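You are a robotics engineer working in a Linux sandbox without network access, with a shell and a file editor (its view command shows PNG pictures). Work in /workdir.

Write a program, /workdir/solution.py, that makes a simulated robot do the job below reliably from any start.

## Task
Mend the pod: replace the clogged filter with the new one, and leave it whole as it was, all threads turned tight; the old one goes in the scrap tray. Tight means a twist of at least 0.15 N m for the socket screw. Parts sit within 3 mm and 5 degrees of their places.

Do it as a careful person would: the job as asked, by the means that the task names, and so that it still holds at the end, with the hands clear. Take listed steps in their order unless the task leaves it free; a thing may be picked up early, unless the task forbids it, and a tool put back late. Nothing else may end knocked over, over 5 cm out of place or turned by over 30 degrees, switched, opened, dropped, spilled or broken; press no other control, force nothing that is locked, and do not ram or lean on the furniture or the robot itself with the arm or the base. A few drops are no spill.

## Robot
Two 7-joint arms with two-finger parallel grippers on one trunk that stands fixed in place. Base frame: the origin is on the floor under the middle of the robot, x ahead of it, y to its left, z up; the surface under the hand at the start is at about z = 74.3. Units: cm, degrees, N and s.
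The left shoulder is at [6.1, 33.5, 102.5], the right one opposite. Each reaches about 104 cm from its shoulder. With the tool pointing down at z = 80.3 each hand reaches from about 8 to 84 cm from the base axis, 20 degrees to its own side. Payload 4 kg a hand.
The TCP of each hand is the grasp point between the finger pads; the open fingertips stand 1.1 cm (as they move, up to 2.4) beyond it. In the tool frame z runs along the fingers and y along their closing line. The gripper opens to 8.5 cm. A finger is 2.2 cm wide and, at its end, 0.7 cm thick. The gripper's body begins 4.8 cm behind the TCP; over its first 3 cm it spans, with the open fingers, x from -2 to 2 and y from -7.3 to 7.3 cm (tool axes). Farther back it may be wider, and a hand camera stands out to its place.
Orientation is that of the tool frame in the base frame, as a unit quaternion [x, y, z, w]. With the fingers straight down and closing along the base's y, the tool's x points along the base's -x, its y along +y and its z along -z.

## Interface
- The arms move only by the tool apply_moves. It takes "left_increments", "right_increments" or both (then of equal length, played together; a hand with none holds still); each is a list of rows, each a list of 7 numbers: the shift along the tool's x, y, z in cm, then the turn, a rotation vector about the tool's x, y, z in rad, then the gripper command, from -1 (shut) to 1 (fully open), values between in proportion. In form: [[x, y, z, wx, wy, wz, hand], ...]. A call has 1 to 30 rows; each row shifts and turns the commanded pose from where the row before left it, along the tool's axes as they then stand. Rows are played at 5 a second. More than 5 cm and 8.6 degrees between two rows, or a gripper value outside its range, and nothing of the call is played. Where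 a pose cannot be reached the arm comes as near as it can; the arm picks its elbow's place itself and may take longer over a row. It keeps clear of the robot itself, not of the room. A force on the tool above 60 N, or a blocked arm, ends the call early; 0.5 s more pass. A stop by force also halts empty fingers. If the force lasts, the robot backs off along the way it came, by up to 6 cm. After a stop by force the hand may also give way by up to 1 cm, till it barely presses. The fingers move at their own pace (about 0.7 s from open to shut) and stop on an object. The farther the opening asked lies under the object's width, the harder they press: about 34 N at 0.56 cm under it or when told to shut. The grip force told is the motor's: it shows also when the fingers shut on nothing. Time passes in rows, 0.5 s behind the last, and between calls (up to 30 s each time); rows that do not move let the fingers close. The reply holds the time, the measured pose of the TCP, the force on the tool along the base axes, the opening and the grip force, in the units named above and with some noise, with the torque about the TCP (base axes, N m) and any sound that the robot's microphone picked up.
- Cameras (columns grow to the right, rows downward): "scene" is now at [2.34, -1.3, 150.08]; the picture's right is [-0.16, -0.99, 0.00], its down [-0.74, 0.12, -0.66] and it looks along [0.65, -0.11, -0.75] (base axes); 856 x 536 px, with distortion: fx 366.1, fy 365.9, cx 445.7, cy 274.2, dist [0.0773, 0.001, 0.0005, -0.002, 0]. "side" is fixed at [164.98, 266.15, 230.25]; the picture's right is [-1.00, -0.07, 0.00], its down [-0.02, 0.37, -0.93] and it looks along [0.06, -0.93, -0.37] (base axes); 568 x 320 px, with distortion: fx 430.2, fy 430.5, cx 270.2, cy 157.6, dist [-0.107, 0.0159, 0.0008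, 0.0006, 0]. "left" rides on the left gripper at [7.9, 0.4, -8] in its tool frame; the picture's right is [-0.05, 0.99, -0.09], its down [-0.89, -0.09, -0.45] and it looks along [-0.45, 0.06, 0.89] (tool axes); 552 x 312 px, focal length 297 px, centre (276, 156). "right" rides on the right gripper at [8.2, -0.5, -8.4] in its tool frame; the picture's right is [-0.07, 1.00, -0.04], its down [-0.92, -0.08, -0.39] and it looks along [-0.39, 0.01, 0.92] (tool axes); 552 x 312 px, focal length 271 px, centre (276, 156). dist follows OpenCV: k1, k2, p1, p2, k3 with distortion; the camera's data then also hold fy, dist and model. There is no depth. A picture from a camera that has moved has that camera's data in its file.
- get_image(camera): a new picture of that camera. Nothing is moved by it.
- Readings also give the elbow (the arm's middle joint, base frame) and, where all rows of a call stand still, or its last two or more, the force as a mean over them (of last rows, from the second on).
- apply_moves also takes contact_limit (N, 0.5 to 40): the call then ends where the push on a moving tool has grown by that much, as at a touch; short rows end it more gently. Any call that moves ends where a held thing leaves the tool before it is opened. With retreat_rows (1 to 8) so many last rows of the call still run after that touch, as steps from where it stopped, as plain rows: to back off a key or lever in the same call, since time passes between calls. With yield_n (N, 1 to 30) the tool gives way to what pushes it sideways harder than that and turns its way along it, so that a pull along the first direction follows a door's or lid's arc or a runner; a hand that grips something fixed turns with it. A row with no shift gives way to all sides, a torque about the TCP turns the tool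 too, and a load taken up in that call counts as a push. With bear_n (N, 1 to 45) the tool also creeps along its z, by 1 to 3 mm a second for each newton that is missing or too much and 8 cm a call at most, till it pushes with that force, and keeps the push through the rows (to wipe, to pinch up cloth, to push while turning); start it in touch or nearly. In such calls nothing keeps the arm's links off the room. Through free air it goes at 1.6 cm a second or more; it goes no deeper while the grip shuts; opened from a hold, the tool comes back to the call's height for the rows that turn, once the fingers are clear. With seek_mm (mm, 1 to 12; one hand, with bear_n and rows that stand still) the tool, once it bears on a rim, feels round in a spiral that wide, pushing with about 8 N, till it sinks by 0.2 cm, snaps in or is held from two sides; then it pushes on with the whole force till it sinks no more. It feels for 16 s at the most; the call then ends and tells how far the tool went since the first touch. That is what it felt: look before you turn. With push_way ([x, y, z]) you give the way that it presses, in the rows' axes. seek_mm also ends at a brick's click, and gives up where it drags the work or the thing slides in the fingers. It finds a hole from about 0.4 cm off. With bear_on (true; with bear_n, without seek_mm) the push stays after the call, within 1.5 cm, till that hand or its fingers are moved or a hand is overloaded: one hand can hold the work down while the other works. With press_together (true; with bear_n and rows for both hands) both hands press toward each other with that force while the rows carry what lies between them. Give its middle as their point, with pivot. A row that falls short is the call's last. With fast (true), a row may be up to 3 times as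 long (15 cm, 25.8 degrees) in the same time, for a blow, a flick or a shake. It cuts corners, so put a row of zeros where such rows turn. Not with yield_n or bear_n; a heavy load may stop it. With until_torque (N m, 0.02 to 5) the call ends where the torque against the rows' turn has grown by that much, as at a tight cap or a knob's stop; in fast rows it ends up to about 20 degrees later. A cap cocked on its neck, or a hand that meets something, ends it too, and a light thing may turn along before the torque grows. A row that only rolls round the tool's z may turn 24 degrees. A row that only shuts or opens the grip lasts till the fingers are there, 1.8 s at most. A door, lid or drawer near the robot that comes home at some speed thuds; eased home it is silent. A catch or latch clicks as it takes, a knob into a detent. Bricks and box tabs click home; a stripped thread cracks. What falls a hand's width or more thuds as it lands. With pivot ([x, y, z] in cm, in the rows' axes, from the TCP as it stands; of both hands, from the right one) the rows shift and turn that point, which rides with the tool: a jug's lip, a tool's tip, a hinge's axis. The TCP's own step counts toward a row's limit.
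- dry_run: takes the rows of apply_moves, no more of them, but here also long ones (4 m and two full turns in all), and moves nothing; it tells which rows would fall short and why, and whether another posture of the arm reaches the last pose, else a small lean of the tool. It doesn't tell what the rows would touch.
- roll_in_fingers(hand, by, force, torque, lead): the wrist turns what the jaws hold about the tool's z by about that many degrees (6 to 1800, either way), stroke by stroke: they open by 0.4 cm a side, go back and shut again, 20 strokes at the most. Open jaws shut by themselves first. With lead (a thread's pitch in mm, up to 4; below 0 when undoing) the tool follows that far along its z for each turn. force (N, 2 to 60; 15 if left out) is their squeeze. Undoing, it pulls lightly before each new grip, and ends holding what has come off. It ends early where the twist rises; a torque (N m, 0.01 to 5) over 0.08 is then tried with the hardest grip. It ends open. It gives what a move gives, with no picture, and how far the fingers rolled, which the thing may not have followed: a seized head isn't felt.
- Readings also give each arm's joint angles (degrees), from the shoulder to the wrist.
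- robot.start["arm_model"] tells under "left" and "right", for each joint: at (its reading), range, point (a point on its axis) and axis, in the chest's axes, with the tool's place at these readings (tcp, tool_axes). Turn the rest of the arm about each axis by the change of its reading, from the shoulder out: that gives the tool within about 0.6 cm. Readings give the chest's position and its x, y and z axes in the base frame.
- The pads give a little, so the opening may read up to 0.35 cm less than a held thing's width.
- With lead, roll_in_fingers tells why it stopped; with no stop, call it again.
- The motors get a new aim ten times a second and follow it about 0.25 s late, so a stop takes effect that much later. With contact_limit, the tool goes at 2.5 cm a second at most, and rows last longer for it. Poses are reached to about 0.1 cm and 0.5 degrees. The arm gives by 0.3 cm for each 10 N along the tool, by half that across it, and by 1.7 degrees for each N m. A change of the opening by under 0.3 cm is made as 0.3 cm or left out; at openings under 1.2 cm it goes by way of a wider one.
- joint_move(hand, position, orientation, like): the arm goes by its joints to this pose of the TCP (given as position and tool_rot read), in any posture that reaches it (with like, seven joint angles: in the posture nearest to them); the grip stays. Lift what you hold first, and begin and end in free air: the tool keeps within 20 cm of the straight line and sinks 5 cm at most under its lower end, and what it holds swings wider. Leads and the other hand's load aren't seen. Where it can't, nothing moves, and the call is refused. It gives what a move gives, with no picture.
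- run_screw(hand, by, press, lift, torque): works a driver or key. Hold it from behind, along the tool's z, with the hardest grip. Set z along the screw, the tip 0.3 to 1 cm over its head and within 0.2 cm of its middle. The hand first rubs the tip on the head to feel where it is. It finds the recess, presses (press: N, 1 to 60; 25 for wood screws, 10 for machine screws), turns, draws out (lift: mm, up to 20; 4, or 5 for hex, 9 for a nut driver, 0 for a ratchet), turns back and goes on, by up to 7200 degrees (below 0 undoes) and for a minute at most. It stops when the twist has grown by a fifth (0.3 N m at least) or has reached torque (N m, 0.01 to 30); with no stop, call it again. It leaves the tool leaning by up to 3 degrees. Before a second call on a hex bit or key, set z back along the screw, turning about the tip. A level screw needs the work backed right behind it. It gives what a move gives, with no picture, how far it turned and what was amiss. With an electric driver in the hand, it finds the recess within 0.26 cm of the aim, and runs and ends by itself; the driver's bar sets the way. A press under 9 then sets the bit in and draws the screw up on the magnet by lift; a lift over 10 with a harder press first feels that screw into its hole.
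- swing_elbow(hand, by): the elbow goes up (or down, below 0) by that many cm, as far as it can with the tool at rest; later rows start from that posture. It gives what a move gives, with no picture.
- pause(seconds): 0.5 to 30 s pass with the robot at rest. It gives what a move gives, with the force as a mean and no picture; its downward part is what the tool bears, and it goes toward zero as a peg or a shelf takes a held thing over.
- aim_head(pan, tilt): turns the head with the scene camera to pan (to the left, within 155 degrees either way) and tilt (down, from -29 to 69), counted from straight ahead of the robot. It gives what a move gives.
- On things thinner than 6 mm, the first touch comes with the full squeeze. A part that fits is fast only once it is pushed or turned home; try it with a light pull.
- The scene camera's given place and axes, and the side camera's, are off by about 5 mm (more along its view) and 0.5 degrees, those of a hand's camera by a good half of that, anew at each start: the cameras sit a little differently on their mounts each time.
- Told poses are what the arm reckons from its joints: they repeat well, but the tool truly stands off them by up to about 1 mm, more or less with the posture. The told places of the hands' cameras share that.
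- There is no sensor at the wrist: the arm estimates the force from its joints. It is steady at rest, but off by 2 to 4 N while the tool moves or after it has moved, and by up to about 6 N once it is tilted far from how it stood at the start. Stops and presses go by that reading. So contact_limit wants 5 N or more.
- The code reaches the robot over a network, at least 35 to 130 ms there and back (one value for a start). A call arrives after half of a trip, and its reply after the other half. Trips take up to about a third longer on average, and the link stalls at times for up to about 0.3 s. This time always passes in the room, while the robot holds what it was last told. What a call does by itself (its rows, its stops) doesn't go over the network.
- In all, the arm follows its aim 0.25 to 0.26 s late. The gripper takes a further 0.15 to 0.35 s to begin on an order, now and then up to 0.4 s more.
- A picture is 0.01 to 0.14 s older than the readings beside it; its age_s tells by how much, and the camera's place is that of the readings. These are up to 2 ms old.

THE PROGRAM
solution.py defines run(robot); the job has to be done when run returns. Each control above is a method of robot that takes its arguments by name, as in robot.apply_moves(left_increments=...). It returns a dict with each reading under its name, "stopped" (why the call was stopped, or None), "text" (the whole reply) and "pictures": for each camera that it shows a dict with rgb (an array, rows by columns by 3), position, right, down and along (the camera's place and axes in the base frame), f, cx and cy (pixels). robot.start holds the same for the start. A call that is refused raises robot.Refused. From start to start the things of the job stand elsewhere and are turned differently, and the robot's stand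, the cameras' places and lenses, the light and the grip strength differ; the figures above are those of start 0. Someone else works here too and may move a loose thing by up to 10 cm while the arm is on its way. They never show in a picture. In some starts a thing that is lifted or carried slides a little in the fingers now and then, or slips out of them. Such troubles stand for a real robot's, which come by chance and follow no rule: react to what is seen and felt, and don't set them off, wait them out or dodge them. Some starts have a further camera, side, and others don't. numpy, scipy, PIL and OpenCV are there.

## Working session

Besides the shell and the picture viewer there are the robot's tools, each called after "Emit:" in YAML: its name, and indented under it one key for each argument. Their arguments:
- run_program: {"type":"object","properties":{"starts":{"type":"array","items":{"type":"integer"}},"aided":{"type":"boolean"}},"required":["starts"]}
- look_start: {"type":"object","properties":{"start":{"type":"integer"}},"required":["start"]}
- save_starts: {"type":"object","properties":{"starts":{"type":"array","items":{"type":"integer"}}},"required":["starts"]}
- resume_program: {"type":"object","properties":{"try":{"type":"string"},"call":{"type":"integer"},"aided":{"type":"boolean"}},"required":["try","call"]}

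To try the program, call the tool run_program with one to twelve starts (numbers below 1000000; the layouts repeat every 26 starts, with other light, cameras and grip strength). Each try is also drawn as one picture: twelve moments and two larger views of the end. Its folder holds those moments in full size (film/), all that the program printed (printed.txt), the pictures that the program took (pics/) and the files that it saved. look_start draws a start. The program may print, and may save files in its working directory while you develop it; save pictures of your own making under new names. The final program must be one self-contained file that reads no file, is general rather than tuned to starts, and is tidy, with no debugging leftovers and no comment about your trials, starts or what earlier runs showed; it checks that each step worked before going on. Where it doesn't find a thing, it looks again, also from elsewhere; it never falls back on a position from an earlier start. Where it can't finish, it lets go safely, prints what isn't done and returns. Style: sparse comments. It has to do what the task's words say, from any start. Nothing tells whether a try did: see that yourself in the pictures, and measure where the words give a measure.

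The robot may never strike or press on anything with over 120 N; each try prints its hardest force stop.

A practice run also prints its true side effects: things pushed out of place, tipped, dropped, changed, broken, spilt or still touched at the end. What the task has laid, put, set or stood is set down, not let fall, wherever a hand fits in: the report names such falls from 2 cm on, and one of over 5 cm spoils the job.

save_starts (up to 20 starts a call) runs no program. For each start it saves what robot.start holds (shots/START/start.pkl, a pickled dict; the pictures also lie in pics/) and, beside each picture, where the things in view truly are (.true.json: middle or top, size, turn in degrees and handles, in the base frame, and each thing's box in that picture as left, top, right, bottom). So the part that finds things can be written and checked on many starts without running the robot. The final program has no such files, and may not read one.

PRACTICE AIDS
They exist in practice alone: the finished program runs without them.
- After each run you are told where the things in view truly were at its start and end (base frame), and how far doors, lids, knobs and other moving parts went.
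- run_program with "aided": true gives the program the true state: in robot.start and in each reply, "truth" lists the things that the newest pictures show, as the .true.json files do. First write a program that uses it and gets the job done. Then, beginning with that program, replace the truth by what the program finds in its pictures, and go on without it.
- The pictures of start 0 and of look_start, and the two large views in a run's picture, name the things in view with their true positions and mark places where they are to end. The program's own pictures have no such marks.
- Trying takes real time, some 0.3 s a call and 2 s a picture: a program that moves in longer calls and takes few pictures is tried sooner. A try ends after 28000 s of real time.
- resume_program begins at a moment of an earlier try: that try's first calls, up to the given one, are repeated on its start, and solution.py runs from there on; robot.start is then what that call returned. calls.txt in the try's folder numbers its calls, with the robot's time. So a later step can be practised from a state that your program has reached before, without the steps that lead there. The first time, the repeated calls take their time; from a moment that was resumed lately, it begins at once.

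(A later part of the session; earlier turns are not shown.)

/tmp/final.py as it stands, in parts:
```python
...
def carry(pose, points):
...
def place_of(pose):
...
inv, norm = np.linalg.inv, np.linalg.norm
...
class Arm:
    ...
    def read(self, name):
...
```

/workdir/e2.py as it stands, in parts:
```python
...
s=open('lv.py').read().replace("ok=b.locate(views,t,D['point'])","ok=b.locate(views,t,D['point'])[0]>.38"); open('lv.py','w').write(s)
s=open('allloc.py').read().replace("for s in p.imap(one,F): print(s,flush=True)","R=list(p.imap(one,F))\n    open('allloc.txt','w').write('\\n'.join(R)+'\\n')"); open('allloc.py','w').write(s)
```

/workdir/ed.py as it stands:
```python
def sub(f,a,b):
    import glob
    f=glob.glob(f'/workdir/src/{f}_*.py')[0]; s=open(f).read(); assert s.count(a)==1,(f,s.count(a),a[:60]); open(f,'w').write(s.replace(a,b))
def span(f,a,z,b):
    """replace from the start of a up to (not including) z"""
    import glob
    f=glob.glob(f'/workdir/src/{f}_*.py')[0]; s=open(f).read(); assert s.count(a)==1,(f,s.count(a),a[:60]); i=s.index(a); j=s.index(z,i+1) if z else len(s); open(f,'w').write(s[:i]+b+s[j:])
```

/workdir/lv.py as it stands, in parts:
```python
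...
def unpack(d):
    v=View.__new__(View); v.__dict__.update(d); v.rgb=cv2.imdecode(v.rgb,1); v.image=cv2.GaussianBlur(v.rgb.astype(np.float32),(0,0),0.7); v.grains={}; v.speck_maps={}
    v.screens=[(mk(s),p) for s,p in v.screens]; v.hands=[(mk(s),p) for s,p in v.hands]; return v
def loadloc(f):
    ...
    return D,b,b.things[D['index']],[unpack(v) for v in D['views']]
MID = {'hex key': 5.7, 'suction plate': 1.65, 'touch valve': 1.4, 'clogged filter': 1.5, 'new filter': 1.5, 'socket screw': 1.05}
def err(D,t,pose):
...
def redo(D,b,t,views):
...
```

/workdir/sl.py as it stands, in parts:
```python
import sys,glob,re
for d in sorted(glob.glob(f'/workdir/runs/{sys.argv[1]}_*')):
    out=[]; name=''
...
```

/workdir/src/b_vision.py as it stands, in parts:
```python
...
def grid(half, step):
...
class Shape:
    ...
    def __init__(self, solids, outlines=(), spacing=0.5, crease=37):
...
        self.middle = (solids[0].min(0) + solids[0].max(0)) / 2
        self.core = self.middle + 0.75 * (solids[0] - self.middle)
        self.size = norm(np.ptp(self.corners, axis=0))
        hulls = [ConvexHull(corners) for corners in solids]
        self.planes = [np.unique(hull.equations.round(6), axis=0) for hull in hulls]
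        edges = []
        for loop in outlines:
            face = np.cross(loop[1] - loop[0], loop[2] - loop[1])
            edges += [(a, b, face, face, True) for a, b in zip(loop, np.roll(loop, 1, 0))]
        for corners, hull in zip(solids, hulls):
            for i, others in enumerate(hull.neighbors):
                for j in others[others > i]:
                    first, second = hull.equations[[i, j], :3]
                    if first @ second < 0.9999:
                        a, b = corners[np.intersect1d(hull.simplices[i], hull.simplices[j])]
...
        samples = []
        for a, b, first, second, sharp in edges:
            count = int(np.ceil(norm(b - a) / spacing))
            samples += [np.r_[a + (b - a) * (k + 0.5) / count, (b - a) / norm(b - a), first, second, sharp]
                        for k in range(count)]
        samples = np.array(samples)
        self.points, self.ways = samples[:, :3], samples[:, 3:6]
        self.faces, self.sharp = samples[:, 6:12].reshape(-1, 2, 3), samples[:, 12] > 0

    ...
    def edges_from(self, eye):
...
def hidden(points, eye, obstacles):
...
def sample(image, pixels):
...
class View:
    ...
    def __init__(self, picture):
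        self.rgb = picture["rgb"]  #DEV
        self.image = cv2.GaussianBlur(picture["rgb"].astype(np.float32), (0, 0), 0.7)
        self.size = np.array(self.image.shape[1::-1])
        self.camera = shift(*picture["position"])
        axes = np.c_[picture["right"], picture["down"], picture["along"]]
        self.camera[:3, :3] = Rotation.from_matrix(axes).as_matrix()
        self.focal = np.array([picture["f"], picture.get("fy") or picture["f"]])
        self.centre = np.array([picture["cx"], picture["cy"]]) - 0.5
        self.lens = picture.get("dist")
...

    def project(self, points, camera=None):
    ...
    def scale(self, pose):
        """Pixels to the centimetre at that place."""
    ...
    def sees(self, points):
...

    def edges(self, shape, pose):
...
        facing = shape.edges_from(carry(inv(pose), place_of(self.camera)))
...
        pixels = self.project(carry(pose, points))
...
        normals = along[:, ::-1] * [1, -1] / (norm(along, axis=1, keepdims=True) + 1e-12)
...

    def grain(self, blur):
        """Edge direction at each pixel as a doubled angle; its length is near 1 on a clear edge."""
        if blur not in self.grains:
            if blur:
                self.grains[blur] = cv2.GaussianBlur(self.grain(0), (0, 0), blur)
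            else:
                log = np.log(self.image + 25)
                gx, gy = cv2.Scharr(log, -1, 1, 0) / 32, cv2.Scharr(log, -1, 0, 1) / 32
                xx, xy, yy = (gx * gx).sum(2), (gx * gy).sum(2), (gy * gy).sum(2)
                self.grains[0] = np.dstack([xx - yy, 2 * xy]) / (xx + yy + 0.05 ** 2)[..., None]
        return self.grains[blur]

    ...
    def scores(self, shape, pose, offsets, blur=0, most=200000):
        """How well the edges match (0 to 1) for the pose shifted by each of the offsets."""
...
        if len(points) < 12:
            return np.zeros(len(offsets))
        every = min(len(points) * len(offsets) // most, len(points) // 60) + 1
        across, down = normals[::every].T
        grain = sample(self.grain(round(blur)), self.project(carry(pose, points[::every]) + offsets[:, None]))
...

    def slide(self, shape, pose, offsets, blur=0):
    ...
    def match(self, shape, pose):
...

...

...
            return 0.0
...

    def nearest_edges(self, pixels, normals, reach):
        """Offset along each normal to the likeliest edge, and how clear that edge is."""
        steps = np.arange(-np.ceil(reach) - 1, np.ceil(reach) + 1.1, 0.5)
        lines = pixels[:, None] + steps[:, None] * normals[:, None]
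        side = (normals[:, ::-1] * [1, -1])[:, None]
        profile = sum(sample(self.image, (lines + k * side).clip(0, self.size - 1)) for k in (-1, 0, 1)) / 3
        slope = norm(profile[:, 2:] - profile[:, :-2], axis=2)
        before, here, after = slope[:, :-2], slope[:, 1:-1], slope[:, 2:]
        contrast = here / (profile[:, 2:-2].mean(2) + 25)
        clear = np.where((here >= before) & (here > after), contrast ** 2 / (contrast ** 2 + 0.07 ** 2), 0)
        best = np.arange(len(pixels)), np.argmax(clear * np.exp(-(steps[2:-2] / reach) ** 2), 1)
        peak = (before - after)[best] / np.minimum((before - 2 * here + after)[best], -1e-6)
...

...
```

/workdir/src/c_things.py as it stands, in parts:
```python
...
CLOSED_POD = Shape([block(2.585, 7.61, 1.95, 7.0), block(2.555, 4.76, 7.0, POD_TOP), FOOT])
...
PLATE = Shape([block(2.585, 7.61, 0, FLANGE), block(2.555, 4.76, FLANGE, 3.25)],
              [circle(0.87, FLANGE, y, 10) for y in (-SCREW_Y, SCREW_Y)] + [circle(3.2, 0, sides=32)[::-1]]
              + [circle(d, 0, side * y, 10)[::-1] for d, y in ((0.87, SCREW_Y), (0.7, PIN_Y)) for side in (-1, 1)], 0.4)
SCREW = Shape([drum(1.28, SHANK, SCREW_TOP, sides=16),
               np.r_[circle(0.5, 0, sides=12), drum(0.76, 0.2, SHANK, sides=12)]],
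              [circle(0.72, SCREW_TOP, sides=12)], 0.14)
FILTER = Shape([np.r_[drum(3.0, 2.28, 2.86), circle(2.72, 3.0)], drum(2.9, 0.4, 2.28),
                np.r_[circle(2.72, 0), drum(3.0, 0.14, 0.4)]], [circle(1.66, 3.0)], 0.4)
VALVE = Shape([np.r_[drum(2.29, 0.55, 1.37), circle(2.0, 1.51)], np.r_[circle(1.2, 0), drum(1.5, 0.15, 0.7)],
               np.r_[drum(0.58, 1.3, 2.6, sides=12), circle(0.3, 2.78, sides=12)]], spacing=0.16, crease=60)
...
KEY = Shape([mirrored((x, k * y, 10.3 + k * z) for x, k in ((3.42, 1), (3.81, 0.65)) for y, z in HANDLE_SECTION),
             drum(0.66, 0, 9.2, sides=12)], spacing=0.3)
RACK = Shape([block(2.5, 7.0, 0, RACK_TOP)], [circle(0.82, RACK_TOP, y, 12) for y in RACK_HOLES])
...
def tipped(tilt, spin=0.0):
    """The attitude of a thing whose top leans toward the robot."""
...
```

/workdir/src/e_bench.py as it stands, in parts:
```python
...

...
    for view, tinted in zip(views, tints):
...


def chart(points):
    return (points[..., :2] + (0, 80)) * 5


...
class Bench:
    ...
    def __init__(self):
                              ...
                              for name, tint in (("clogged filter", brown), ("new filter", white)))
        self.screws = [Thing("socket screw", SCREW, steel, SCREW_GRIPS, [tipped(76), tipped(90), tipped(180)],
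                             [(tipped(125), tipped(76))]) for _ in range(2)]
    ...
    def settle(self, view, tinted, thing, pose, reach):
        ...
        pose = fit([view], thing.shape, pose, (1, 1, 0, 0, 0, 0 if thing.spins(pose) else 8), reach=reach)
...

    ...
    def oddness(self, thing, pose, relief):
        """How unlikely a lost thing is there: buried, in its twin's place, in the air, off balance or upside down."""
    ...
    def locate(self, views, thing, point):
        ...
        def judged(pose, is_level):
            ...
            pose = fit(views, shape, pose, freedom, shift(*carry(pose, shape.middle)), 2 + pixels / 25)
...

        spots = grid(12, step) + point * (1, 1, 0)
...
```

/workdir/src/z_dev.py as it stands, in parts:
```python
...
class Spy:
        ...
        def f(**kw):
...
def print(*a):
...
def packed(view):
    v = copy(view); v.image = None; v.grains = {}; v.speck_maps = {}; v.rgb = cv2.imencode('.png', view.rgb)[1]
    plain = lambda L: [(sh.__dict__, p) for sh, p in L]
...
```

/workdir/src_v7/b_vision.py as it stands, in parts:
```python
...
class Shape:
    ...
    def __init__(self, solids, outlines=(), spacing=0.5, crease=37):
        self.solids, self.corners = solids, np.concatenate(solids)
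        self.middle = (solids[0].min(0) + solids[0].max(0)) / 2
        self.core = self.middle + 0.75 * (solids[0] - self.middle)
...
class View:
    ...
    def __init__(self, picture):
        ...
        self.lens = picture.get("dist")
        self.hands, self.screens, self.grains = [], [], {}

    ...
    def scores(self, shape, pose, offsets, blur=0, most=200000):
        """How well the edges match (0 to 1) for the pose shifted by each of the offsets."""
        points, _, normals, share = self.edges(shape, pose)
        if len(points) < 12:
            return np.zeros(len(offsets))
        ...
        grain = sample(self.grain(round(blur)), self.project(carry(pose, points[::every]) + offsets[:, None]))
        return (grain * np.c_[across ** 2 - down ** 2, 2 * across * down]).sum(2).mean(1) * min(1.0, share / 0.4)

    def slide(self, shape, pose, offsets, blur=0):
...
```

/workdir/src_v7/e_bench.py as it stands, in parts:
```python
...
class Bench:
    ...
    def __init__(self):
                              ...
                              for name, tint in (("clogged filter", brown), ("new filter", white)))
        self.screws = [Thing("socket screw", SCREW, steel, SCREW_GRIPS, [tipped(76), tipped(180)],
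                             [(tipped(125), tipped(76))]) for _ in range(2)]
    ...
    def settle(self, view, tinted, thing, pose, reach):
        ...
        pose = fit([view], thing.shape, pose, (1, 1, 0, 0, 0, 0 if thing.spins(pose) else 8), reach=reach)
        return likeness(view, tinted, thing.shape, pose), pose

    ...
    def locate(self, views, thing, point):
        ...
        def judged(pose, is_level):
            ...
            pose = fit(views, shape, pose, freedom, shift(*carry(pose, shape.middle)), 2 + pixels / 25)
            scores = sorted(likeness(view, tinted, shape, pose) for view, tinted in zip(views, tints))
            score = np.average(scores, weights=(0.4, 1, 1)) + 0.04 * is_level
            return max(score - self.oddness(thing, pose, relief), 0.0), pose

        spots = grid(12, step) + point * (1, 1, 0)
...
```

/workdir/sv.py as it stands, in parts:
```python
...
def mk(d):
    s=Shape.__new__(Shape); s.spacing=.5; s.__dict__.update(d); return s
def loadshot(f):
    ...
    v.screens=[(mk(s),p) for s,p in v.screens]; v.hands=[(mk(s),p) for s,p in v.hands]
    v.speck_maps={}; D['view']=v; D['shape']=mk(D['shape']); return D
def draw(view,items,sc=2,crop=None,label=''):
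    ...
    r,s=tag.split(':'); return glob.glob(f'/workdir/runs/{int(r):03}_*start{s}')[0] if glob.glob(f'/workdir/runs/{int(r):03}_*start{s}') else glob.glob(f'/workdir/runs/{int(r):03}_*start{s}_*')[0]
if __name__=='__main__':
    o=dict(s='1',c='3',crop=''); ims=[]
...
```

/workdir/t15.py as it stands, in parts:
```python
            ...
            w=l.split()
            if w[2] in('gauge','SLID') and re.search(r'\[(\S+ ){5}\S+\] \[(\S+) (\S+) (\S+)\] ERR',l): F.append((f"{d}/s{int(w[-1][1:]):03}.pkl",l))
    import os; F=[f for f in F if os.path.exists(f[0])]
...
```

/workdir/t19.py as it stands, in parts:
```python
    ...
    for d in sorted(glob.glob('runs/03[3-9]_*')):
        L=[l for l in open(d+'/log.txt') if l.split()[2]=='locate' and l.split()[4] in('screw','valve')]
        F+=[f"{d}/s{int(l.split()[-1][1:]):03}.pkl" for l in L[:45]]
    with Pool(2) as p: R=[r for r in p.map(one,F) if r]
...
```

View /workdir/pics/a.png

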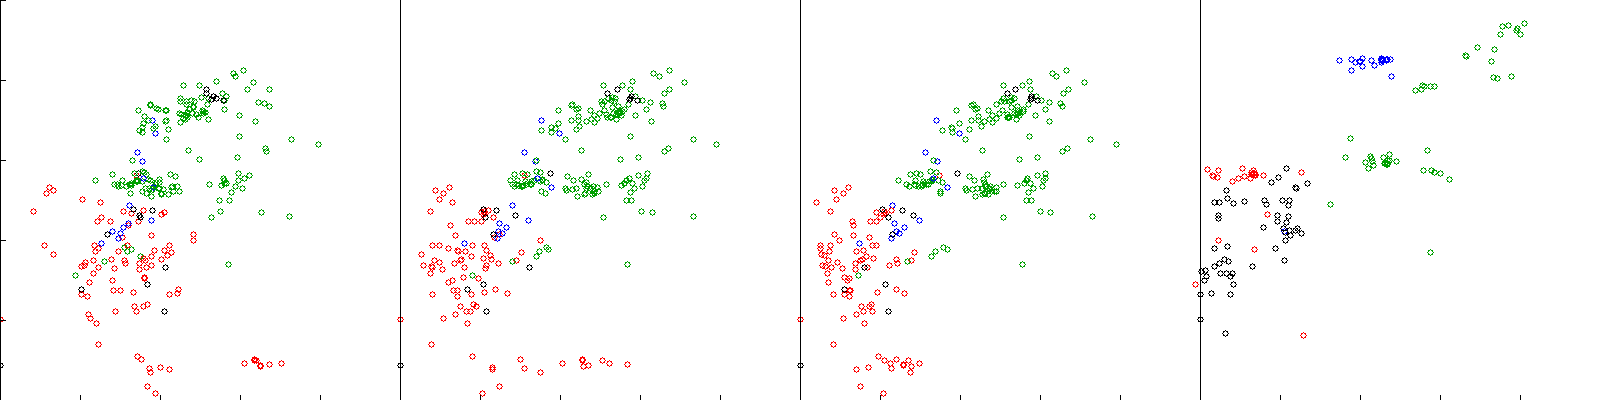

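```bash
cd /workdir && export OMP_NUM_THREADS=1 OPENBLAS_NUM_THREADS=1 && grep -c salience src/*.py; python3 - <<'E'
from ed import *
sub('b','''        self.solids, self.corners = solids, np.concatenate(solids)
''','''        self.solids, self.corners, self.spacing = solids, np.concatenate(solids), spacing
''')
span('b','    def edges(self, shape, pose):','    def grain(self','''    def edges(self, shape, pose):
        """The shape's visible edge points, their pixels and normals, and their shares of all lines that it draws."""
        facing = shape.edges_from(carry(inv(pose), place_of(self.camera)))
        points = shape.points[facing]
        pixels = self.project(carry(pose, points))
        along = self.project(carry(pose, points + 0.01 * shape.ways[facing])) - pixels
        normals = along[:, ::-1] * [1, -1] / (norm(along, axis=1, keepdims=True) + 1e-12)
        cells = (pixels // (1.8 * shape.spacing * self.scale(pose))) @ (1, 1e5)
        _, cell, crowds = np.unique(cells, return_inverse=True, return_counts=True)
        shown = self.sees(carry(pose, points))
        return points[shown], pixels[shown], normals[shown], 1 / crowds[cell[shown]] / len(crowds)

''')
sub('b','''        points, _, normals, share = self.edges(shape, pose)
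''','''        points, _, normals, shares = self.edges(shape, pose)
''')
sub('b','''        return (grain * np.c_[across ** 2 - down ** 2, 2 * across * down]).sum(2).mean(1) * min(1.0, share / 0.4)
''','''        matches = (grain * np.c_[across ** 2 - down ** 2, 2 * across * down]).sum(2)
        return np.average(matches, 1, shares[::every]) * min(1.0, shares.sum() / 0.4)
''')
sub('b','''    def nearest_edges(self''','''    def specks(self, width):
        """How much each pixel (0 to 1) stands out from the ground around things of about that width in pixels."""
        window = min(int(width / 8) * 10 + 5, 125)
        if window not in self.speck_maps:
            ground = cv2.medianBlur(self.image.astype(np.uint8), window).astype(np.float32)
            change = abs(np.log((self.image + 25) / (ground + 25))).max(2)
            self.speck_maps[window] = change ** 2 / (change ** 2 + 0.15 ** 2)
        return self.speck_maps[window]

    def salience(self, shape, pose):
        """How much more the inside of a small shape stands out than what is next to it."""
        eye, square = place_of(self.camera), grid(0.62 * shape.size, shape.size / 16)
        points = carry(pose, shape.middle) + square @ self.camera[:3, :3].T
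        points = points[self.sees(points + 0.02 * (eye - points))]
        inside = hidden(points - 0.2 * (eye - points), eye, [(shape, pose)])
        if not inside.any():
            return 0.0
        specks = sample(self.specks(shape.size * self.scale(pose)), self.project(points))
        return specks[inside].sum() / (inside.sum() + 5) - specks[~inside].sum() / ((~inside).sum() + 1)

    def nearest_edges(self''')
sub('b','self.hands, self.screens, self.grains = [], [], {}','self.hands, self.screens, self.grains, self.speck_maps = [], [], {}, {}')
span('e','def likeness(','def chart(','''def likeness(views, tints, shape, pose):
    """How well the views show the shape, by its edges, its colour and, as a screw's edges are faint, its salience."""
    core, has_colour, scores = carry(pose, shape.core), False, []
    for view, tinted in zip(views, tints):
        shown = core[view.sees(core)]
        has_colour |= len(shown) > 0 and (sample(tinted, view.project(shown)) > 0.3).mean() > 0.3
        scores.append(view.match(shape, pose) + (view.salience(shape, pose) / 2 - 0.08 if shape is SCREW else 0))
    return np.average(sorted(scores), weights=[0.3] + [1] * (len(views) - 1)) * (1 if has_colour else 0.35)


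''')
sub('e','return likeness(view, tinted, thing.shape, pose), pose','return likeness([view], [tinted], thing.shape, pose), pose')
sub('e','''            scores = sorted(likeness(view, tinted, shape, pose) for view, tinted in zip(views, tints))
            score = np.average(scores, weights=(0.4, 1, 1)) + 0.04 * is_level
            return max(score - self.oddness(thing, pose, relief), 0.0), pose
''','''            score = likeness(views, tints, shape, pose) + 0.04 * is_level - self.oddness(thing, pose, relief)
            return max(score, 0.0), pose
''')
sub('e','[tipped(76), tipped(180)],','[tipped(76), tipped(90), tipped(180)],')
s=open('sv.py').read().replace("s.__dict__.update(d); return s","s.spacing=.5; s.__dict__.update(d); return s").replace("    D['view']=v; D['shape']","    v.speck_maps={}; D['view']=v; D['shape']"); open('sv.py','w').write(s)
s=open('lv.py').read().replace("v.grains={}","v.grains={}; v.speck_maps={}"); open('lv.py','w').write(s)
sub('z','v.grains = {};','v.grains = {}; v.speck_maps = {};')
E
cat > t14.py <<'E'
from lv import *
import collections
SH={'hex key':KEY,'suction plate':PLATE,'touch valve':VALVE,'clogged filter':FILTER,'new filter':FILTER,'socket screw':SCREW,'rack':RACK,'pod':CLOSED_POD}
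R=collections.defaultdict(list)
for d in sorted(glob.glob('runs/03[89]_*')):
    for l in open(d+'/log.txt'):
        w=l.split()
        if w[2] in('follow','gauge','pod','spot') and w[-1][0]=='#':
            D=loadshot(f"{d}/s{int(w[-1][1:]):03}.pkl"); v=D['view']; v.grains={}
            if D['pose'] is None: continue
            sh=SH[D['name']]; p,px,n,s=v.edges(sh,D['pose'])
            if len(p)<12: continue
            a,b=n.T; old=(sample(v.grain(0),px)*np.c_[a*a-b*b,2*a*b]).sum(1).mean()
            R[w[2],D['name']].append((old,v.match(sh,D['pose'])+(v.salience(sh,D['pose'])/2-.08 if sh is SCREW and w[2]!='gauge' else 0)))
for k,v in sorted(R.items()):
    v=np.array(v); v=v[v[:,0]>0.42]; print(*k,len(v),*np.percentile(v,[0,5,50],axis=0).T.round(2))
E
python3 t14.py
```

```text
src/a_geometry.py:0
src/b_vision.py:0
src/c_things.py:0
src/d_arm.py:0
src/e_bench.py:0
src/f_handling.py:0
src/g_job.py:0
src/z_dev.py:0
follow clogged filter 88 [0.7  0.72 0.78] [0.7  0.73 0.79]
follow hex key 200 [0.51 0.71 0.78] [0.61 0.73 0.81]
follow new filter 68 [0.52 0.55 0.68] [0.57 0.6  0.72]
follow rack 48 [0.73 0.81 0.88] [0.67 0.8  0.87]
follow socket screw 264 [0.58 0.68 0.79] [0.65 0.74 0.89]
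follow suction plate 134 [0.76 0.8  0.85] [0.79 0.8  0.86]
follow touch valve 154 [0.6  0.66 0.8 ] [0.6  0.69 0.81]
gauge clogged filter 22 [0.63 0.64 0.68] [0.62 0.64 0.69]
gauge hex key 1189 [0.46 0.58 0.71] [0.45 0.6  0.74]
gauge new filter 22 [0.55 0.58 0.62] [0.59 0.6  0.64]
gauge socket screw 85 [0.43 0.48 0.67] [0.45 0.48 0.68]
gauge suction plate 44 [0.69 0.71 0.79] [0.7  0.7  0.79]
gauge touch valve 44 [0.57 0.64 0.72] [0.6  0.64 0.74]
pod pod 48 [0.7  0.73 0.88] [0.76 0.78 0.9 ]
spot hex key 24 [0.46 0.49 0.53] [0.46 0.47 0.53]
spot new filter 25 [0.54 0.57 0.72] [0.33 0.56 0.74]
spot pod 24 [0.52 0.54 0.62] [0.53 0.55 0.65]
spot rack 24 [0.64 0.72 0.78] [0.66 0.75 0.82]
spot socket screw 73 [0.42 0.44 0.54] [0.11 0.19 0.57]
```

```bash
cd /workdir && export OMP_NUM_THREADS=1 OPENBLAS_NUM_THREADS=1 && cat > allloc.py <<'E'
"""allloc.py runglob limit [name] : re-run saved locate cases"""
import sys,glob,re; from lv import *
from multiprocessing import Pool
def one(f):
    D,b,t,views=loadloc(f); pose,txt=redo(D,b,t,views)
    T=[x for x in D['truth'] if x['name'].endswith(t.name) and 'centre' in x and not any(o.pose is not None and o.shape is t.shape and norm(place_of(o.pose)-x['centre'])<2 for o in b.things)]
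    near=min([norm((x['centre']-D['point'])[:2]) for x in T],default=99)
    return f"{f[6:8]}:{f.split('start')[1][:-4].replace('/s','#')} {t.name.split()[-1]} {near:.0f} {txt}"
if __name__=='__main__':
    F=[]
    for d in sorted(glob.glob(f'runs/{sys.argv[1]}_*')):
        L=[l for l in open(d+'/log.txt') if l.split()[2]=='locate' and (len(sys.argv)<4 or any(n in l for n in sys.argv[3:]))]
        F+=[f"{d}/s{int(l.split()[-1][1:]):03}.pkl" for l in L[:int(sys.argv[2])]]
    with Pool(2) as p: R=list(p.imap(one,F))
    open('allloc.txt','w').write('\n'.join(R)+'\n')
E
cat > locsum.py <<'E'
import re,collections
G=collections.defaultdict(list); B=collections.defaultdict(list); T=0
for l in open('allloc.txt'):
    m=re.match(r'(\S+) (\S+) (\d+) (?:ok|NO) \[(.*?)\] (.*?) (\d+)s$',l); sc=float(m[4].split()[-1]) if m[4].strip('. ') else 0; T=max(T,int(m[6]))
    e=re.match(r'err ([\d.]+) tilt (\d+)/(\d+)',m[5])
    if e and float(e[1])<0.4 and abs(int(e[2])-int(e[3]))<10: G[m[2]].append((sc,m[1]))
    elif int(m[3])<10 or sc>.35: print(m[1],m[2],'d',m[3],sc,m[5],end='; ')
    else: B[m[2]].append(sc)
print('\nmax time',T)
for k,v in G.items(): print(k,len(v),sorted(v)[:8],'median',sorted(v)[len(v)//2][0],'absent:',sorted(B[k])[-6:])
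E
time python3 allloc.py '03[679]' 10 screw; python3 locsum.py
```

```text
Still running in the background as job /tmp/bash_jobs.1000/0f99619b7702 (pid 12849).
```

```bash
cat /tmp/bash_jobs.1000/0f99619b7702/stdout /tmp/bash_jobs.1000/0f99619b7702/stderr
```

```text
36:30#138 screw d 1 0.62 err 0.42 tilt 90/89; 36:30#140 screw d 0 0.43 err 0.40 tilt 91/76; 36:30#147 screw d 1 0.56 err 0.41 tilt 76/89; 36:30#151 screw d 26 0.4 err 23.45 tilt 90/76; 36:30#157 screw d 1 0.45 err 0.27 tilt 90/76; 36:40#105 screw d 11 0.46 err 0.40 tilt 90/75; 36:40#112 screw d 39 0.52 err 20.03 tilt 76/0; 36:40#114 screw d 42 0.4 err 19.40 tilt 120/0; 37:62#112 screw d 16 0.46 err 0.57 tilt 108/67; 37:62#118 screw d 17 0.36 err 15.16 tilt 112/67; 37:62#120 screw d 14 0.37 err 19.62 tilt 90/67; 37:62#122 screw d 16 0.36 err 19.39 tilt 90/67; 39:106#047 screw d 1 0.39 err 0.21 tilt 76/89; 39:106#050 screw d 1 0.44 err 0.32 tilt 76/89; 39:106#067 screw d 9 0.24 err 0.46 tilt 69/89; 39:108#087 screw d 99 0.39 at [ 38.7 -33.8  74.5] tilt 84; 
max time 23
screw 84 [(0.38, '37:62#107'), (0.38, '39:106#052'), (0.47, '39:106#068'), (0.48, '37:62#110'), (0.48, '39:106#045'), (0.49, '39:106#055'), (0.49, '39:106#061'), (0.49, '39:106#066')] median 0.72 absent: [0.3, 0.31, 0.34, 0.34, 0.34, 0.35]

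real	12m10.378s
user	23m13.267s
sys	0m24.535s
```

```bash
cd /workdir && export OMP_NUM_THREADS=1 OPENBLAS_NUM_THREADS=1 && python3 lv.py 36:30 138 147 36:40 112 39:106 47 50 37:62 107 re=1 s=4 crop=270x200 c=6
```

```text
36:30 138 ok [0.59 0.6  0.61 0.62] err 0.42 tilt 90/89 15s
36:30 147 ok [0.52 0.53 0.54 0.56] err 0.41 tilt 76/89 12s
36:40 112 ok [0.44 0.45 0.46 0.52] err 20.03 tilt 76/0 12s
39:106 47 ok [0.36 0.37 0.38 0.39] err 0.21 tilt 76/89 12s
39:106 50 ok [0.4  0.41 0.42 0.44] err 0.32 tilt 76/89 12s
37:62 107 NO [0.34 0.35 0.36 0.38] err 0.23 tilt 76/67 14s
```

View /workdir/pics/a.png

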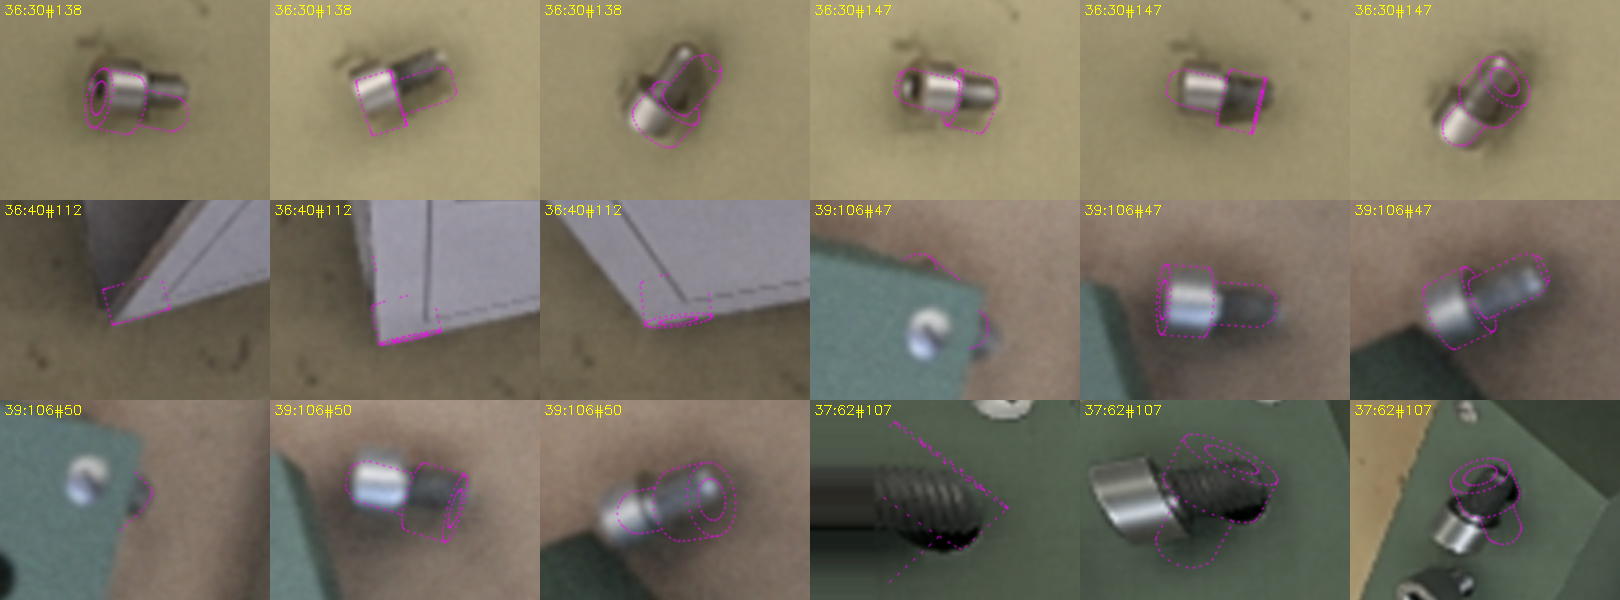

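```bash
cd /workdir && ls && wc -l src/*.py && cat src/a_geometry.py src/b_vision.py
```

```text
allloc.py
allloc.txt
build.py
d_col.py
d_parts.py
d_parts2.py
d_pod.py
dev.py
df.py
e1.py
e10.py
e11.py
e12.py
e2.py
e3.py
e4.py
e5.py
e6.py
e7.py
e8.py
e9.py
ed.py
ev.sh
findonly.py
holds.pkl
holds2.pkl
inj.sh
inject.py
lg.sh
lib0.py
lib1.py
locsum.py
lv.py
mont.py
nov.pkl
pics
pk.sh
pq.py
runs
shots
sl.py
slides.py
so.py
solution.py
src
src_v1
src_v2
src_v3
src_v4
src_v5
src_v6
src_v7
start0
sv.py
t1.py
t10.py
t11.py
t12.py
t13.py
t14.py
t15.py
t16.py
t17.py
t18.py
t19.py
t2.py
t20.py
t3.py
t3_key.txt
t3_new.txt
t3_plate.txt
t3_screw.txt
t3_valve.txt
t4.py
t5.py
t6.py
t7.py
t8.py
t9.py
t_find.py
tc.sh
tr.py
tu.sh
xb.sh
xl.py
xo.sh
xt.py
    70 src/a_geometry.py
   286 src/b_vision.py
   181 src/c_things.py
   245 src/d_arm.py
   307 src/e_bench.py
   494 src/f_handling.py
   354 src/g_job.py
    55 src/z_dev.py
  1992 total
"""Replaces the clogged filter of the vacuum pod. Lengths in cm, angles in degrees; poses are 4 x 4 matrices."""
from contextlib import contextmanager, suppress
from copy import copy
from dataclasses import dataclass, replace
from functools import cache
from itertools import chain, permutations, product

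import cv2
import numpy as np
from scipy.spatial import ConvexHull
from scipy.spatial.transform import Rotation

X, Y, Z = np.eye(3)


# ---------------------------------------------------------------- geometry

def shift(x=0.0, y=0.0, z=0.0):
    pose = np.eye(4)
    pose[:3, 3] = x, y, z
    return pose


def turn(vector):
    pose = np.eye(4)
    pose[:3, :3] = cv2.Rodrigues(np.radians(np.asarray(vector, float)))[0]
    return pose


def turn_of(pose):
    return np.degrees(Rotation.from_matrix(pose[:3, :3]).as_rotvec())


def turn_about(point, vector):
    return shift(*point) @ turn(vector) @ shift(*-np.asarray(point))


def upright(point, yaw=0.0):
    return shift(*point) @ turn(Z * yaw)


def nudge(step):
    return shift(*step[:3]) @ turn(step[3:])


def step_of(pose):
    return np.r_[pose[:3, 3], turn_of(pose)]


def carry(pose, points):
    return np.asarray(points) @ pose[:3, :3].T + pose[:3, 3]


def place_of(pose):
    return pose[:3, 3].copy()


def yaw_of(pose):
    return np.degrees(np.arctan2(-pose[0, 1], pose[1, 1]))


def tilt_of(pose):
    return np.degrees(np.arccos(np.clip(pose[2, 2], -1, 1)))


def wrap(angle, period=360.0):
    return (angle + period / 2) % period - period / 2


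inv, norm = np.linalg.inv, np.linalg.norm
from a_geometry import *
# ---------------------------------------------------------------- shapes and their edges in pictures

def block(half_x, half_y, low, high):
    return np.array(list(product((-half_x, half_x), (-half_y, half_y), (low, high))), float)


def circle(diameter, z, y=0.0, sides=24):
    angles = np.arange(sides) * 2 * np.pi / sides
    radius = diameter / 2 / np.cos(np.pi / sides)
    return np.c_[radius * np.cos(angles), y + radius * np.sin(angles), np.full(sides, z)]


def drum(diameter, low, high, y=0.0, sides=24):
    return np.r_[circle(diameter, low, y, sides), circle(diameter, high, y, sides)]


def grid(half, step):
    ticks = np.arange(-round(half / step), round(half / step) + 1) * step
    return np.array([(x, y, 0.0) for x in ticks for y in ticks])


class Shape:
    """Convex solids, and outlines that run anticlockwise on their faces, as points along their edges."""

    def __init__(self, solids, outlines=(), spacing=0.5, crease=37):
        self.solids, self.corners, self.spacing = solids, np.concatenate(solids), spacing
        self.middle = (solids[0].min(0) + solids[0].max(0)) / 2
        self.core = self.middle + 0.75 * (solids[0] - self.middle)
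        self.size = norm(np.ptp(self.corners, axis=0))
        hulls = [ConvexHull(corners) for corners in solids]
        self.planes = [np.unique(hull.equations.round(6), axis=0) for hull in hulls]
        edges = []
        for loop in outlines:
            face = np.cross(loop[1] - loop[0], loop[2] - loop[1])
            edges += [(a, b, face, face, True) for a, b in zip(loop, np.roll(loop, 1, 0))]
        for corners, hull in zip(solids, hulls):
            for i, others in enumerate(hull.neighbors):
                for j in others[others > i]:
                    first, second = hull.equations[[i, j], :3]
                    if first @ second < 0.9999:
                        a, b = corners[np.intersect1d(hull.simplices[i], hull.simplices[j])]
                        edges.append((a, b, first, second, first @ second < np.cos(np.radians(crease))))
        samples = []
        for a, b, first, second, sharp in edges:
            count = int(np.ceil(norm(b - a) / spacing))
            samples += [np.r_[a + (b - a) * (k + 0.5) / count, (b - a) / norm(b - a), first, second, sharp]
                        for k in range(count)]
        samples = np.array(samples)
        self.points, self.ways = samples[:, :3], samples[:, 3:6]
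        self.faces, self.sharp = samples[:, 6:12].reshape(-1, 2, 3), samples[:, 12] > 0

    def near(self, other, pose, most):
        """The near points of the other shape, at that pose in this one's frame, and about how far off they are."""
        points = carry(pose, np.r_[other.points, other.corners])
        points = points[((points > self.corners.min(0) - most) & (points < self.corners.max(0) + most)).all(1)]
        return points, np.min([(points @ planes[:, :3].T + planes[:, 3]).max(1) for planes in self.planes], 0)

    def hides(self, points, eye):
        hidden = np.zeros(len(points), bool)
        for planes in self.planes:
            depth = points @ planes[:, :3].T + planes[:, 3] + 0.01
            slope = (eye - points) @ planes[:, :3].T + 1e-12
            crossing = -depth / slope
            enter = np.where(slope < 0, crossing, 0).max(1, initial=0)
            hidden |= enter < np.where(slope > 0, crossing, 1).min(1, initial=1)
        return hidden

    def edges_from(self, eye):
        facing = np.einsum("ijk,ik->ij", self.faces, eye - self.points) > 0
        chosen = np.flatnonzero(np.where(self.sharp, facing.any(1), facing[:, 0] != facing[:, 1]))
        return chosen[~self.hides(self.points[chosen], eye)]


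def gap(shape, pose, obstacles, most=5.0):
    """The room, up to most, between a shape and the nearest of the (shape, pose) obstacles."""
    room = most
    for other, other_pose in obstacles:
        apart = other.near(shape, inv(other_pose) @ pose, most)[1].min(initial=most)
        if apart < most:
            room = shape.near(other, inv(pose) @ other_pose, most)[1].min(initial=min(room, apart))
    return room


def contacts(shape, pose, obstacles, most):
    """The points at which a shape comes that close to any of the (shape, pose) obstacles."""
    found = [np.zeros((0, 3))]
    for obstacle in obstacles:
        for (first, frame), (second, second_pose) in permutations([obstacle, (shape, pose)]):
            points, distances = first.near(second, inv(frame) @ second_pose, most)
            found.append(carry(frame, points[distances < most]))
    return np.concatenate(found)


def hidden(points, eye, obstacles):
    behind = np.zeros(len(points), bool)
    for shape, pose in obstacles:
        back = inv(pose)
        behind[~behind] = shape.hides(carry(back, points[~behind]), carry(back, eye))
    return behind


def moved(shape, first, second):
    return norm(carry(first - second, shape.core), axis=1).max()


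def sample(image, pixels):
    flat = pixels.clip(-99, 9999).reshape(len(pixels), -1, 2).astype(np.float32)
    return cv2.remap(image, flat, None, cv2.INTER_LINEAR).reshape(*pixels.shape[:-1], -1)


class View:
    """A picture, its camera's pose, and the (shape, pose) screens that may stand in the way."""

    def __init__(self, picture):
        self.rgb = picture["rgb"]  #DEV
        self.image = cv2.GaussianBlur(picture["rgb"].astype(np.float32), (0, 0), 0.7)
        self.size = np.array(self.image.shape[1::-1])
        self.camera = shift(*picture["position"])
        axes = np.c_[picture["right"], picture["down"], picture["along"]]
        self.camera[:3, :3] = Rotation.from_matrix(axes).as_matrix()
        self.focal = np.array([picture["f"], picture.get("fy") or picture["f"]])
        self.centre = np.array([picture["cx"], picture["cy"]]) - 0.5
        self.lens = picture.get("dist")
        self.hands, self.screens, self.grains, self.speck_maps = [], [], {}, {}

    def project(self, points, camera=None):
        local = carry(inv(self.camera if camera is None else camera), points)
        depth = np.maximum(local[..., 2], 0.5)
        x, y = local[..., 0] / depth, local[..., 1] / depth
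        if self.lens is not None:
            k1, k2, p1, p2, k3 = self.lens[:5]
            r2 = np.minimum(x * x + y * y, 3)
            gain = 1 + r2 * (k1 + r2 * (k2 + r2 * k3))
            x, y = (x * gain + 2 * p1 * x * y + p2 * (r2 + 2 * x * x),
                    y * gain + 2 * p2 * x * y + p1 * (r2 + 2 * y * y))
        return np.stack([x, y], -1) * self.focal + self.centre

    def on_level(self, pixels, z):
        flat = (np.asarray(pixels, float).reshape(-1, 2) - self.centre) / self.focal
        if self.lens is not None and len(flat):
            flat = cv2.undistortPoints(flat[:, None], np.eye(3), np.asarray(self.lens, float))[:, 0]
        rays = np.c_[flat, np.ones(len(flat))] @ self.camera[:3, :3].T
        return place_of(self.camera) + rays * (z - self.camera[2, 3]) / np.minimum(rays[:, 2:], -0.01)

    def scale(self, pose):
        """Pixels to the centimetre at that place."""
        return self.focal[0] / max(carry(inv(self.camera), place_of(pose))[2], 5)

    def sees(self, points):
        pixels = self.project(points)
        free = ((pixels > 3) & (pixels < self.size - 4)).all(-1)
        free[free] = ~hidden(points[free], place_of(self.camera), self.screens)
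        return free

    def silhouette(self, corners):
        outline = cv2.convexHull(self.project(corners).clip(-9999, 9999).round().astype(np.int32))
        return cv2.fillConvexPoly(np.zeros(self.size[::-1], np.uint8), outline, 1)

    def edges(self, shape, pose):
        """The shape's visible edge points, their pixels and normals, and their shares of all lines that it draws."""
        facing = shape.edges_from(carry(inv(pose), place_of(self.camera)))
        points = shape.points[facing]
        pixels = self.project(carry(pose, points))
        along = self.project(carry(pose, points + 0.01 * shape.ways[facing])) - pixels
        normals = along[:, ::-1] * [1, -1] / (norm(along, axis=1, keepdims=True) + 1e-12)
        cells = (pixels // (1.8 * shape.spacing * self.scale(pose))) @ (1, 1e5)
        _, cell, crowds = np.unique(cells, return_inverse=True, return_counts=True)
        shown = self.sees(carry(pose, points))
        return points[shown], pixels[shown], normals[shown], 1 / crowds[cell[shown]] / len(crowds)

    def grain(self, blur):
        """Edge direction at each pixel as a doubled angle; its length is near 1 on a clear edge."""
        if blur not in self.grains:
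            if blur:
                self.grains[blur] = cv2.GaussianBlur(self.grain(0), (0, 0), blur)
            else:
                log = np.log(self.image + 25)
                gx, gy = cv2.Scharr(log, -1, 1, 0) / 32, cv2.Scharr(log, -1, 0, 1) / 32
                xx, xy, yy = (gx * gx).sum(2), (gx * gy).sum(2), (gy * gy).sum(2)
                self.grains[0] = np.dstack([xx - yy, 2 * xy]) / (xx + yy + 0.05 ** 2)[..., None]
        return self.grains[blur]

    def discount_screens(self):
        """Weakens the edges that the screens account for."""
        weights = np.ones(self.size[::-1], np.float32)
        for shape, pose in self.screens:
            _, pixels, normals, _ = self.edges(shape, pose)
            along = normals[:, ::-1] * [1, -1] * self.scale(pose) / 3
            cv2.polylines(weights, np.stack([pixels - along, pixels + along], 1).round().astype(np.int32), 0, 0.4, 4)
        self.grains = {0: self.grain(0) * weights[..., None]}

    def scores(self, shape, pose, offsets, blur=0, most=200000):
        """How well the edges match (0 to 1) for the pose shifted by each of the offsets."""
        points, _, normals, shares = self.edges(shape, pose)
        if len(points) < 12:
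            return np.zeros(len(offsets))
        every = min(len(points) * len(offsets) // most, len(points) // 60) + 1
        across, down = normals[::every].T
        grain = sample(self.grain(round(blur)), self.project(carry(pose, points[::every]) + offsets[:, None]))
        matches = (grain * np.c_[across ** 2 - down ** 2, 2 * across * down]).sum(2)
        return np.average(matches, 1, shares[::every]) * min(1.0, shares.sum() / 0.4)

    def slide(self, shape, pose, offsets, blur=0):
        """The best score among the pose's shifted copies, and that copy."""
        scores = self.scores(shape, pose, offsets, blur)
        return scores.max(), shift(*offsets[scores.argmax()] * scores.any()) @ pose

    def match(self, shape, pose):
        return self.scores(shape, pose, np.zeros((1, 3)))[0]

    def specks(self, width):
        """How much each pixel (0 to 1) stands out from the ground around things of about that width in pixels."""
        window = min(int(width / 8) * 10 + 5, 125)
        if window not in self.speck_maps:
            ground = cv2.medianBlur(self.image.astype(np.uint8), window).astype(np.float32)
            change = abs(np.log((self.image + 25) / (ground + 25))).max(2)
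            self.speck_maps[window] = change ** 2 / (change ** 2 + 0.15 ** 2)
        return self.speck_maps[window]

    def salience(self, shape, pose):
        """How much more the inside of a small shape stands out than what is next to it."""
        eye, square = place_of(self.camera), grid(0.62 * shape.size, shape.size / 16)
        points = carry(pose, shape.middle) + square @ self.camera[:3, :3].T
        points = points[self.sees(points + 0.02 * (eye - points))]
        inside = hidden(points - 0.2 * (eye - points), eye, [(shape, pose)])
        if not inside.any():
            return 0.0
        specks = sample(self.specks(shape.size * self.scale(pose)), self.project(points))
        return specks[inside].sum() / (inside.sum() + 5) - specks[~inside].sum() / ((~inside).sum() + 1)

    def nearest_edges(self, pixels, normals, reach):
        """Offset along each normal to the likeliest edge, and how clear that edge is."""
        steps = np.arange(-np.ceil(reach) - 1, np.ceil(reach) + 1.1, 0.5)
        lines = pixels[:, None] + steps[:, None] * normals[:, None]
        side = (normals[:, ::-1] * [1, -1])[:, None]
        profile = sum(sample(self.image, (lines + k * side).clip(0, self.size - 1)) for k in (-1, 0, 1)) / 3
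        slope = norm(profile[:, 2:] - profile[:, :-2], axis=2)
        before, here, after = slope[:, :-2], slope[:, 1:-1], slope[:, 2:]
        contrast = here / (profile[:, 2:-2].mean(2) + 25)
        clear = np.where((here >= before) & (here > after), contrast ** 2 / (contrast ** 2 + 0.07 ** 2), 0)
        best = np.arange(len(pixels)), np.argmax(clear * np.exp(-(steps[2:-2] / reach) ** 2), 1)
        peak = (before - after)[best] / np.minimum((before - 2 * here + after)[best], -1e-6)
        return steps[2:-2][best[1]] + 0.25 * peak.clip(-1, 1), clear[best]

    def hues(self, table):
        """Redness, blueness and brightness of each pixel, as logarithms and relative to the table top."""
        spots = self.on_level(list(product(range(5, self.size[0], 12), range(5, self.size[1], 12))), table)
        spots = spots[self.sees(spots) & within_reach(spots)]
        red, green, blue = np.log(self.image + 12).transpose(2, 0, 1)
        hues = np.dstack([red - green, blue - green, green])
        return hues - np.median(sample(hues, self.project(spots)) if len(spots) else hues.reshape(-1, 3), 0)


def within_reach(points):
    return (points[..., 0] > 38) & (abs(points[..., 1]) < 72) & (norm(points[..., :2] * [1, 0.8], axis=-1) < 105)


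def fit(views, shape, pose, freedom, frame=None, reach=6):
    """Moves the pose until the shape's edges lie on those that the pictures show within reach pixels.

    freedom holds the expected errors along and about the axes of frame, by default a level one at the pose.
    """
    frame = shift(*place_of(pose)) if frame is None else frame
    pose = inv(frame) @ pose
    ways = np.diag(freedom)[np.flatnonzero(freedom)]
    state = np.zeros(len(ways))
    for reach in np.geomspace(max(reach, 2), 1.5, 4 + int(2 * np.log(max(reach, 2)))):
        now = frame @ nudge(state @ ways) @ pose
        nearby = [frame @ nudge(state @ ways + 1e-3 * way) @ pose for way in ways]
        rows = []
        for view in views:
            points, pixels, normals, _ = view.edges(shape, now)
            if len(points):
                slopes = [((view.project(carry(near, points)) - pixels) * normals).sum(1) * 1e3 for near in nearby]
                rows.append(np.array([*view.nearest_edges(pixels, normals, reach), *slopes]))
        if not rows:
            break
        rows = np.concatenate(rows, 1)
        offsets, clear, slopes = rows[0], rows[1], rows[2:]
        step = np.zeros(len(ways))
        for _ in range(4):
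            weighted = slopes * clear / (1 + ((step @ slopes - offsets) / (0.5 * reach)) ** 2) ** 2
            step = np.linalg.solve(weighted @ slopes.T + np.eye(len(ways)), weighted @ offsets - state)
        state += step
    return frame @ nudge(state @ ways) @ pose
```

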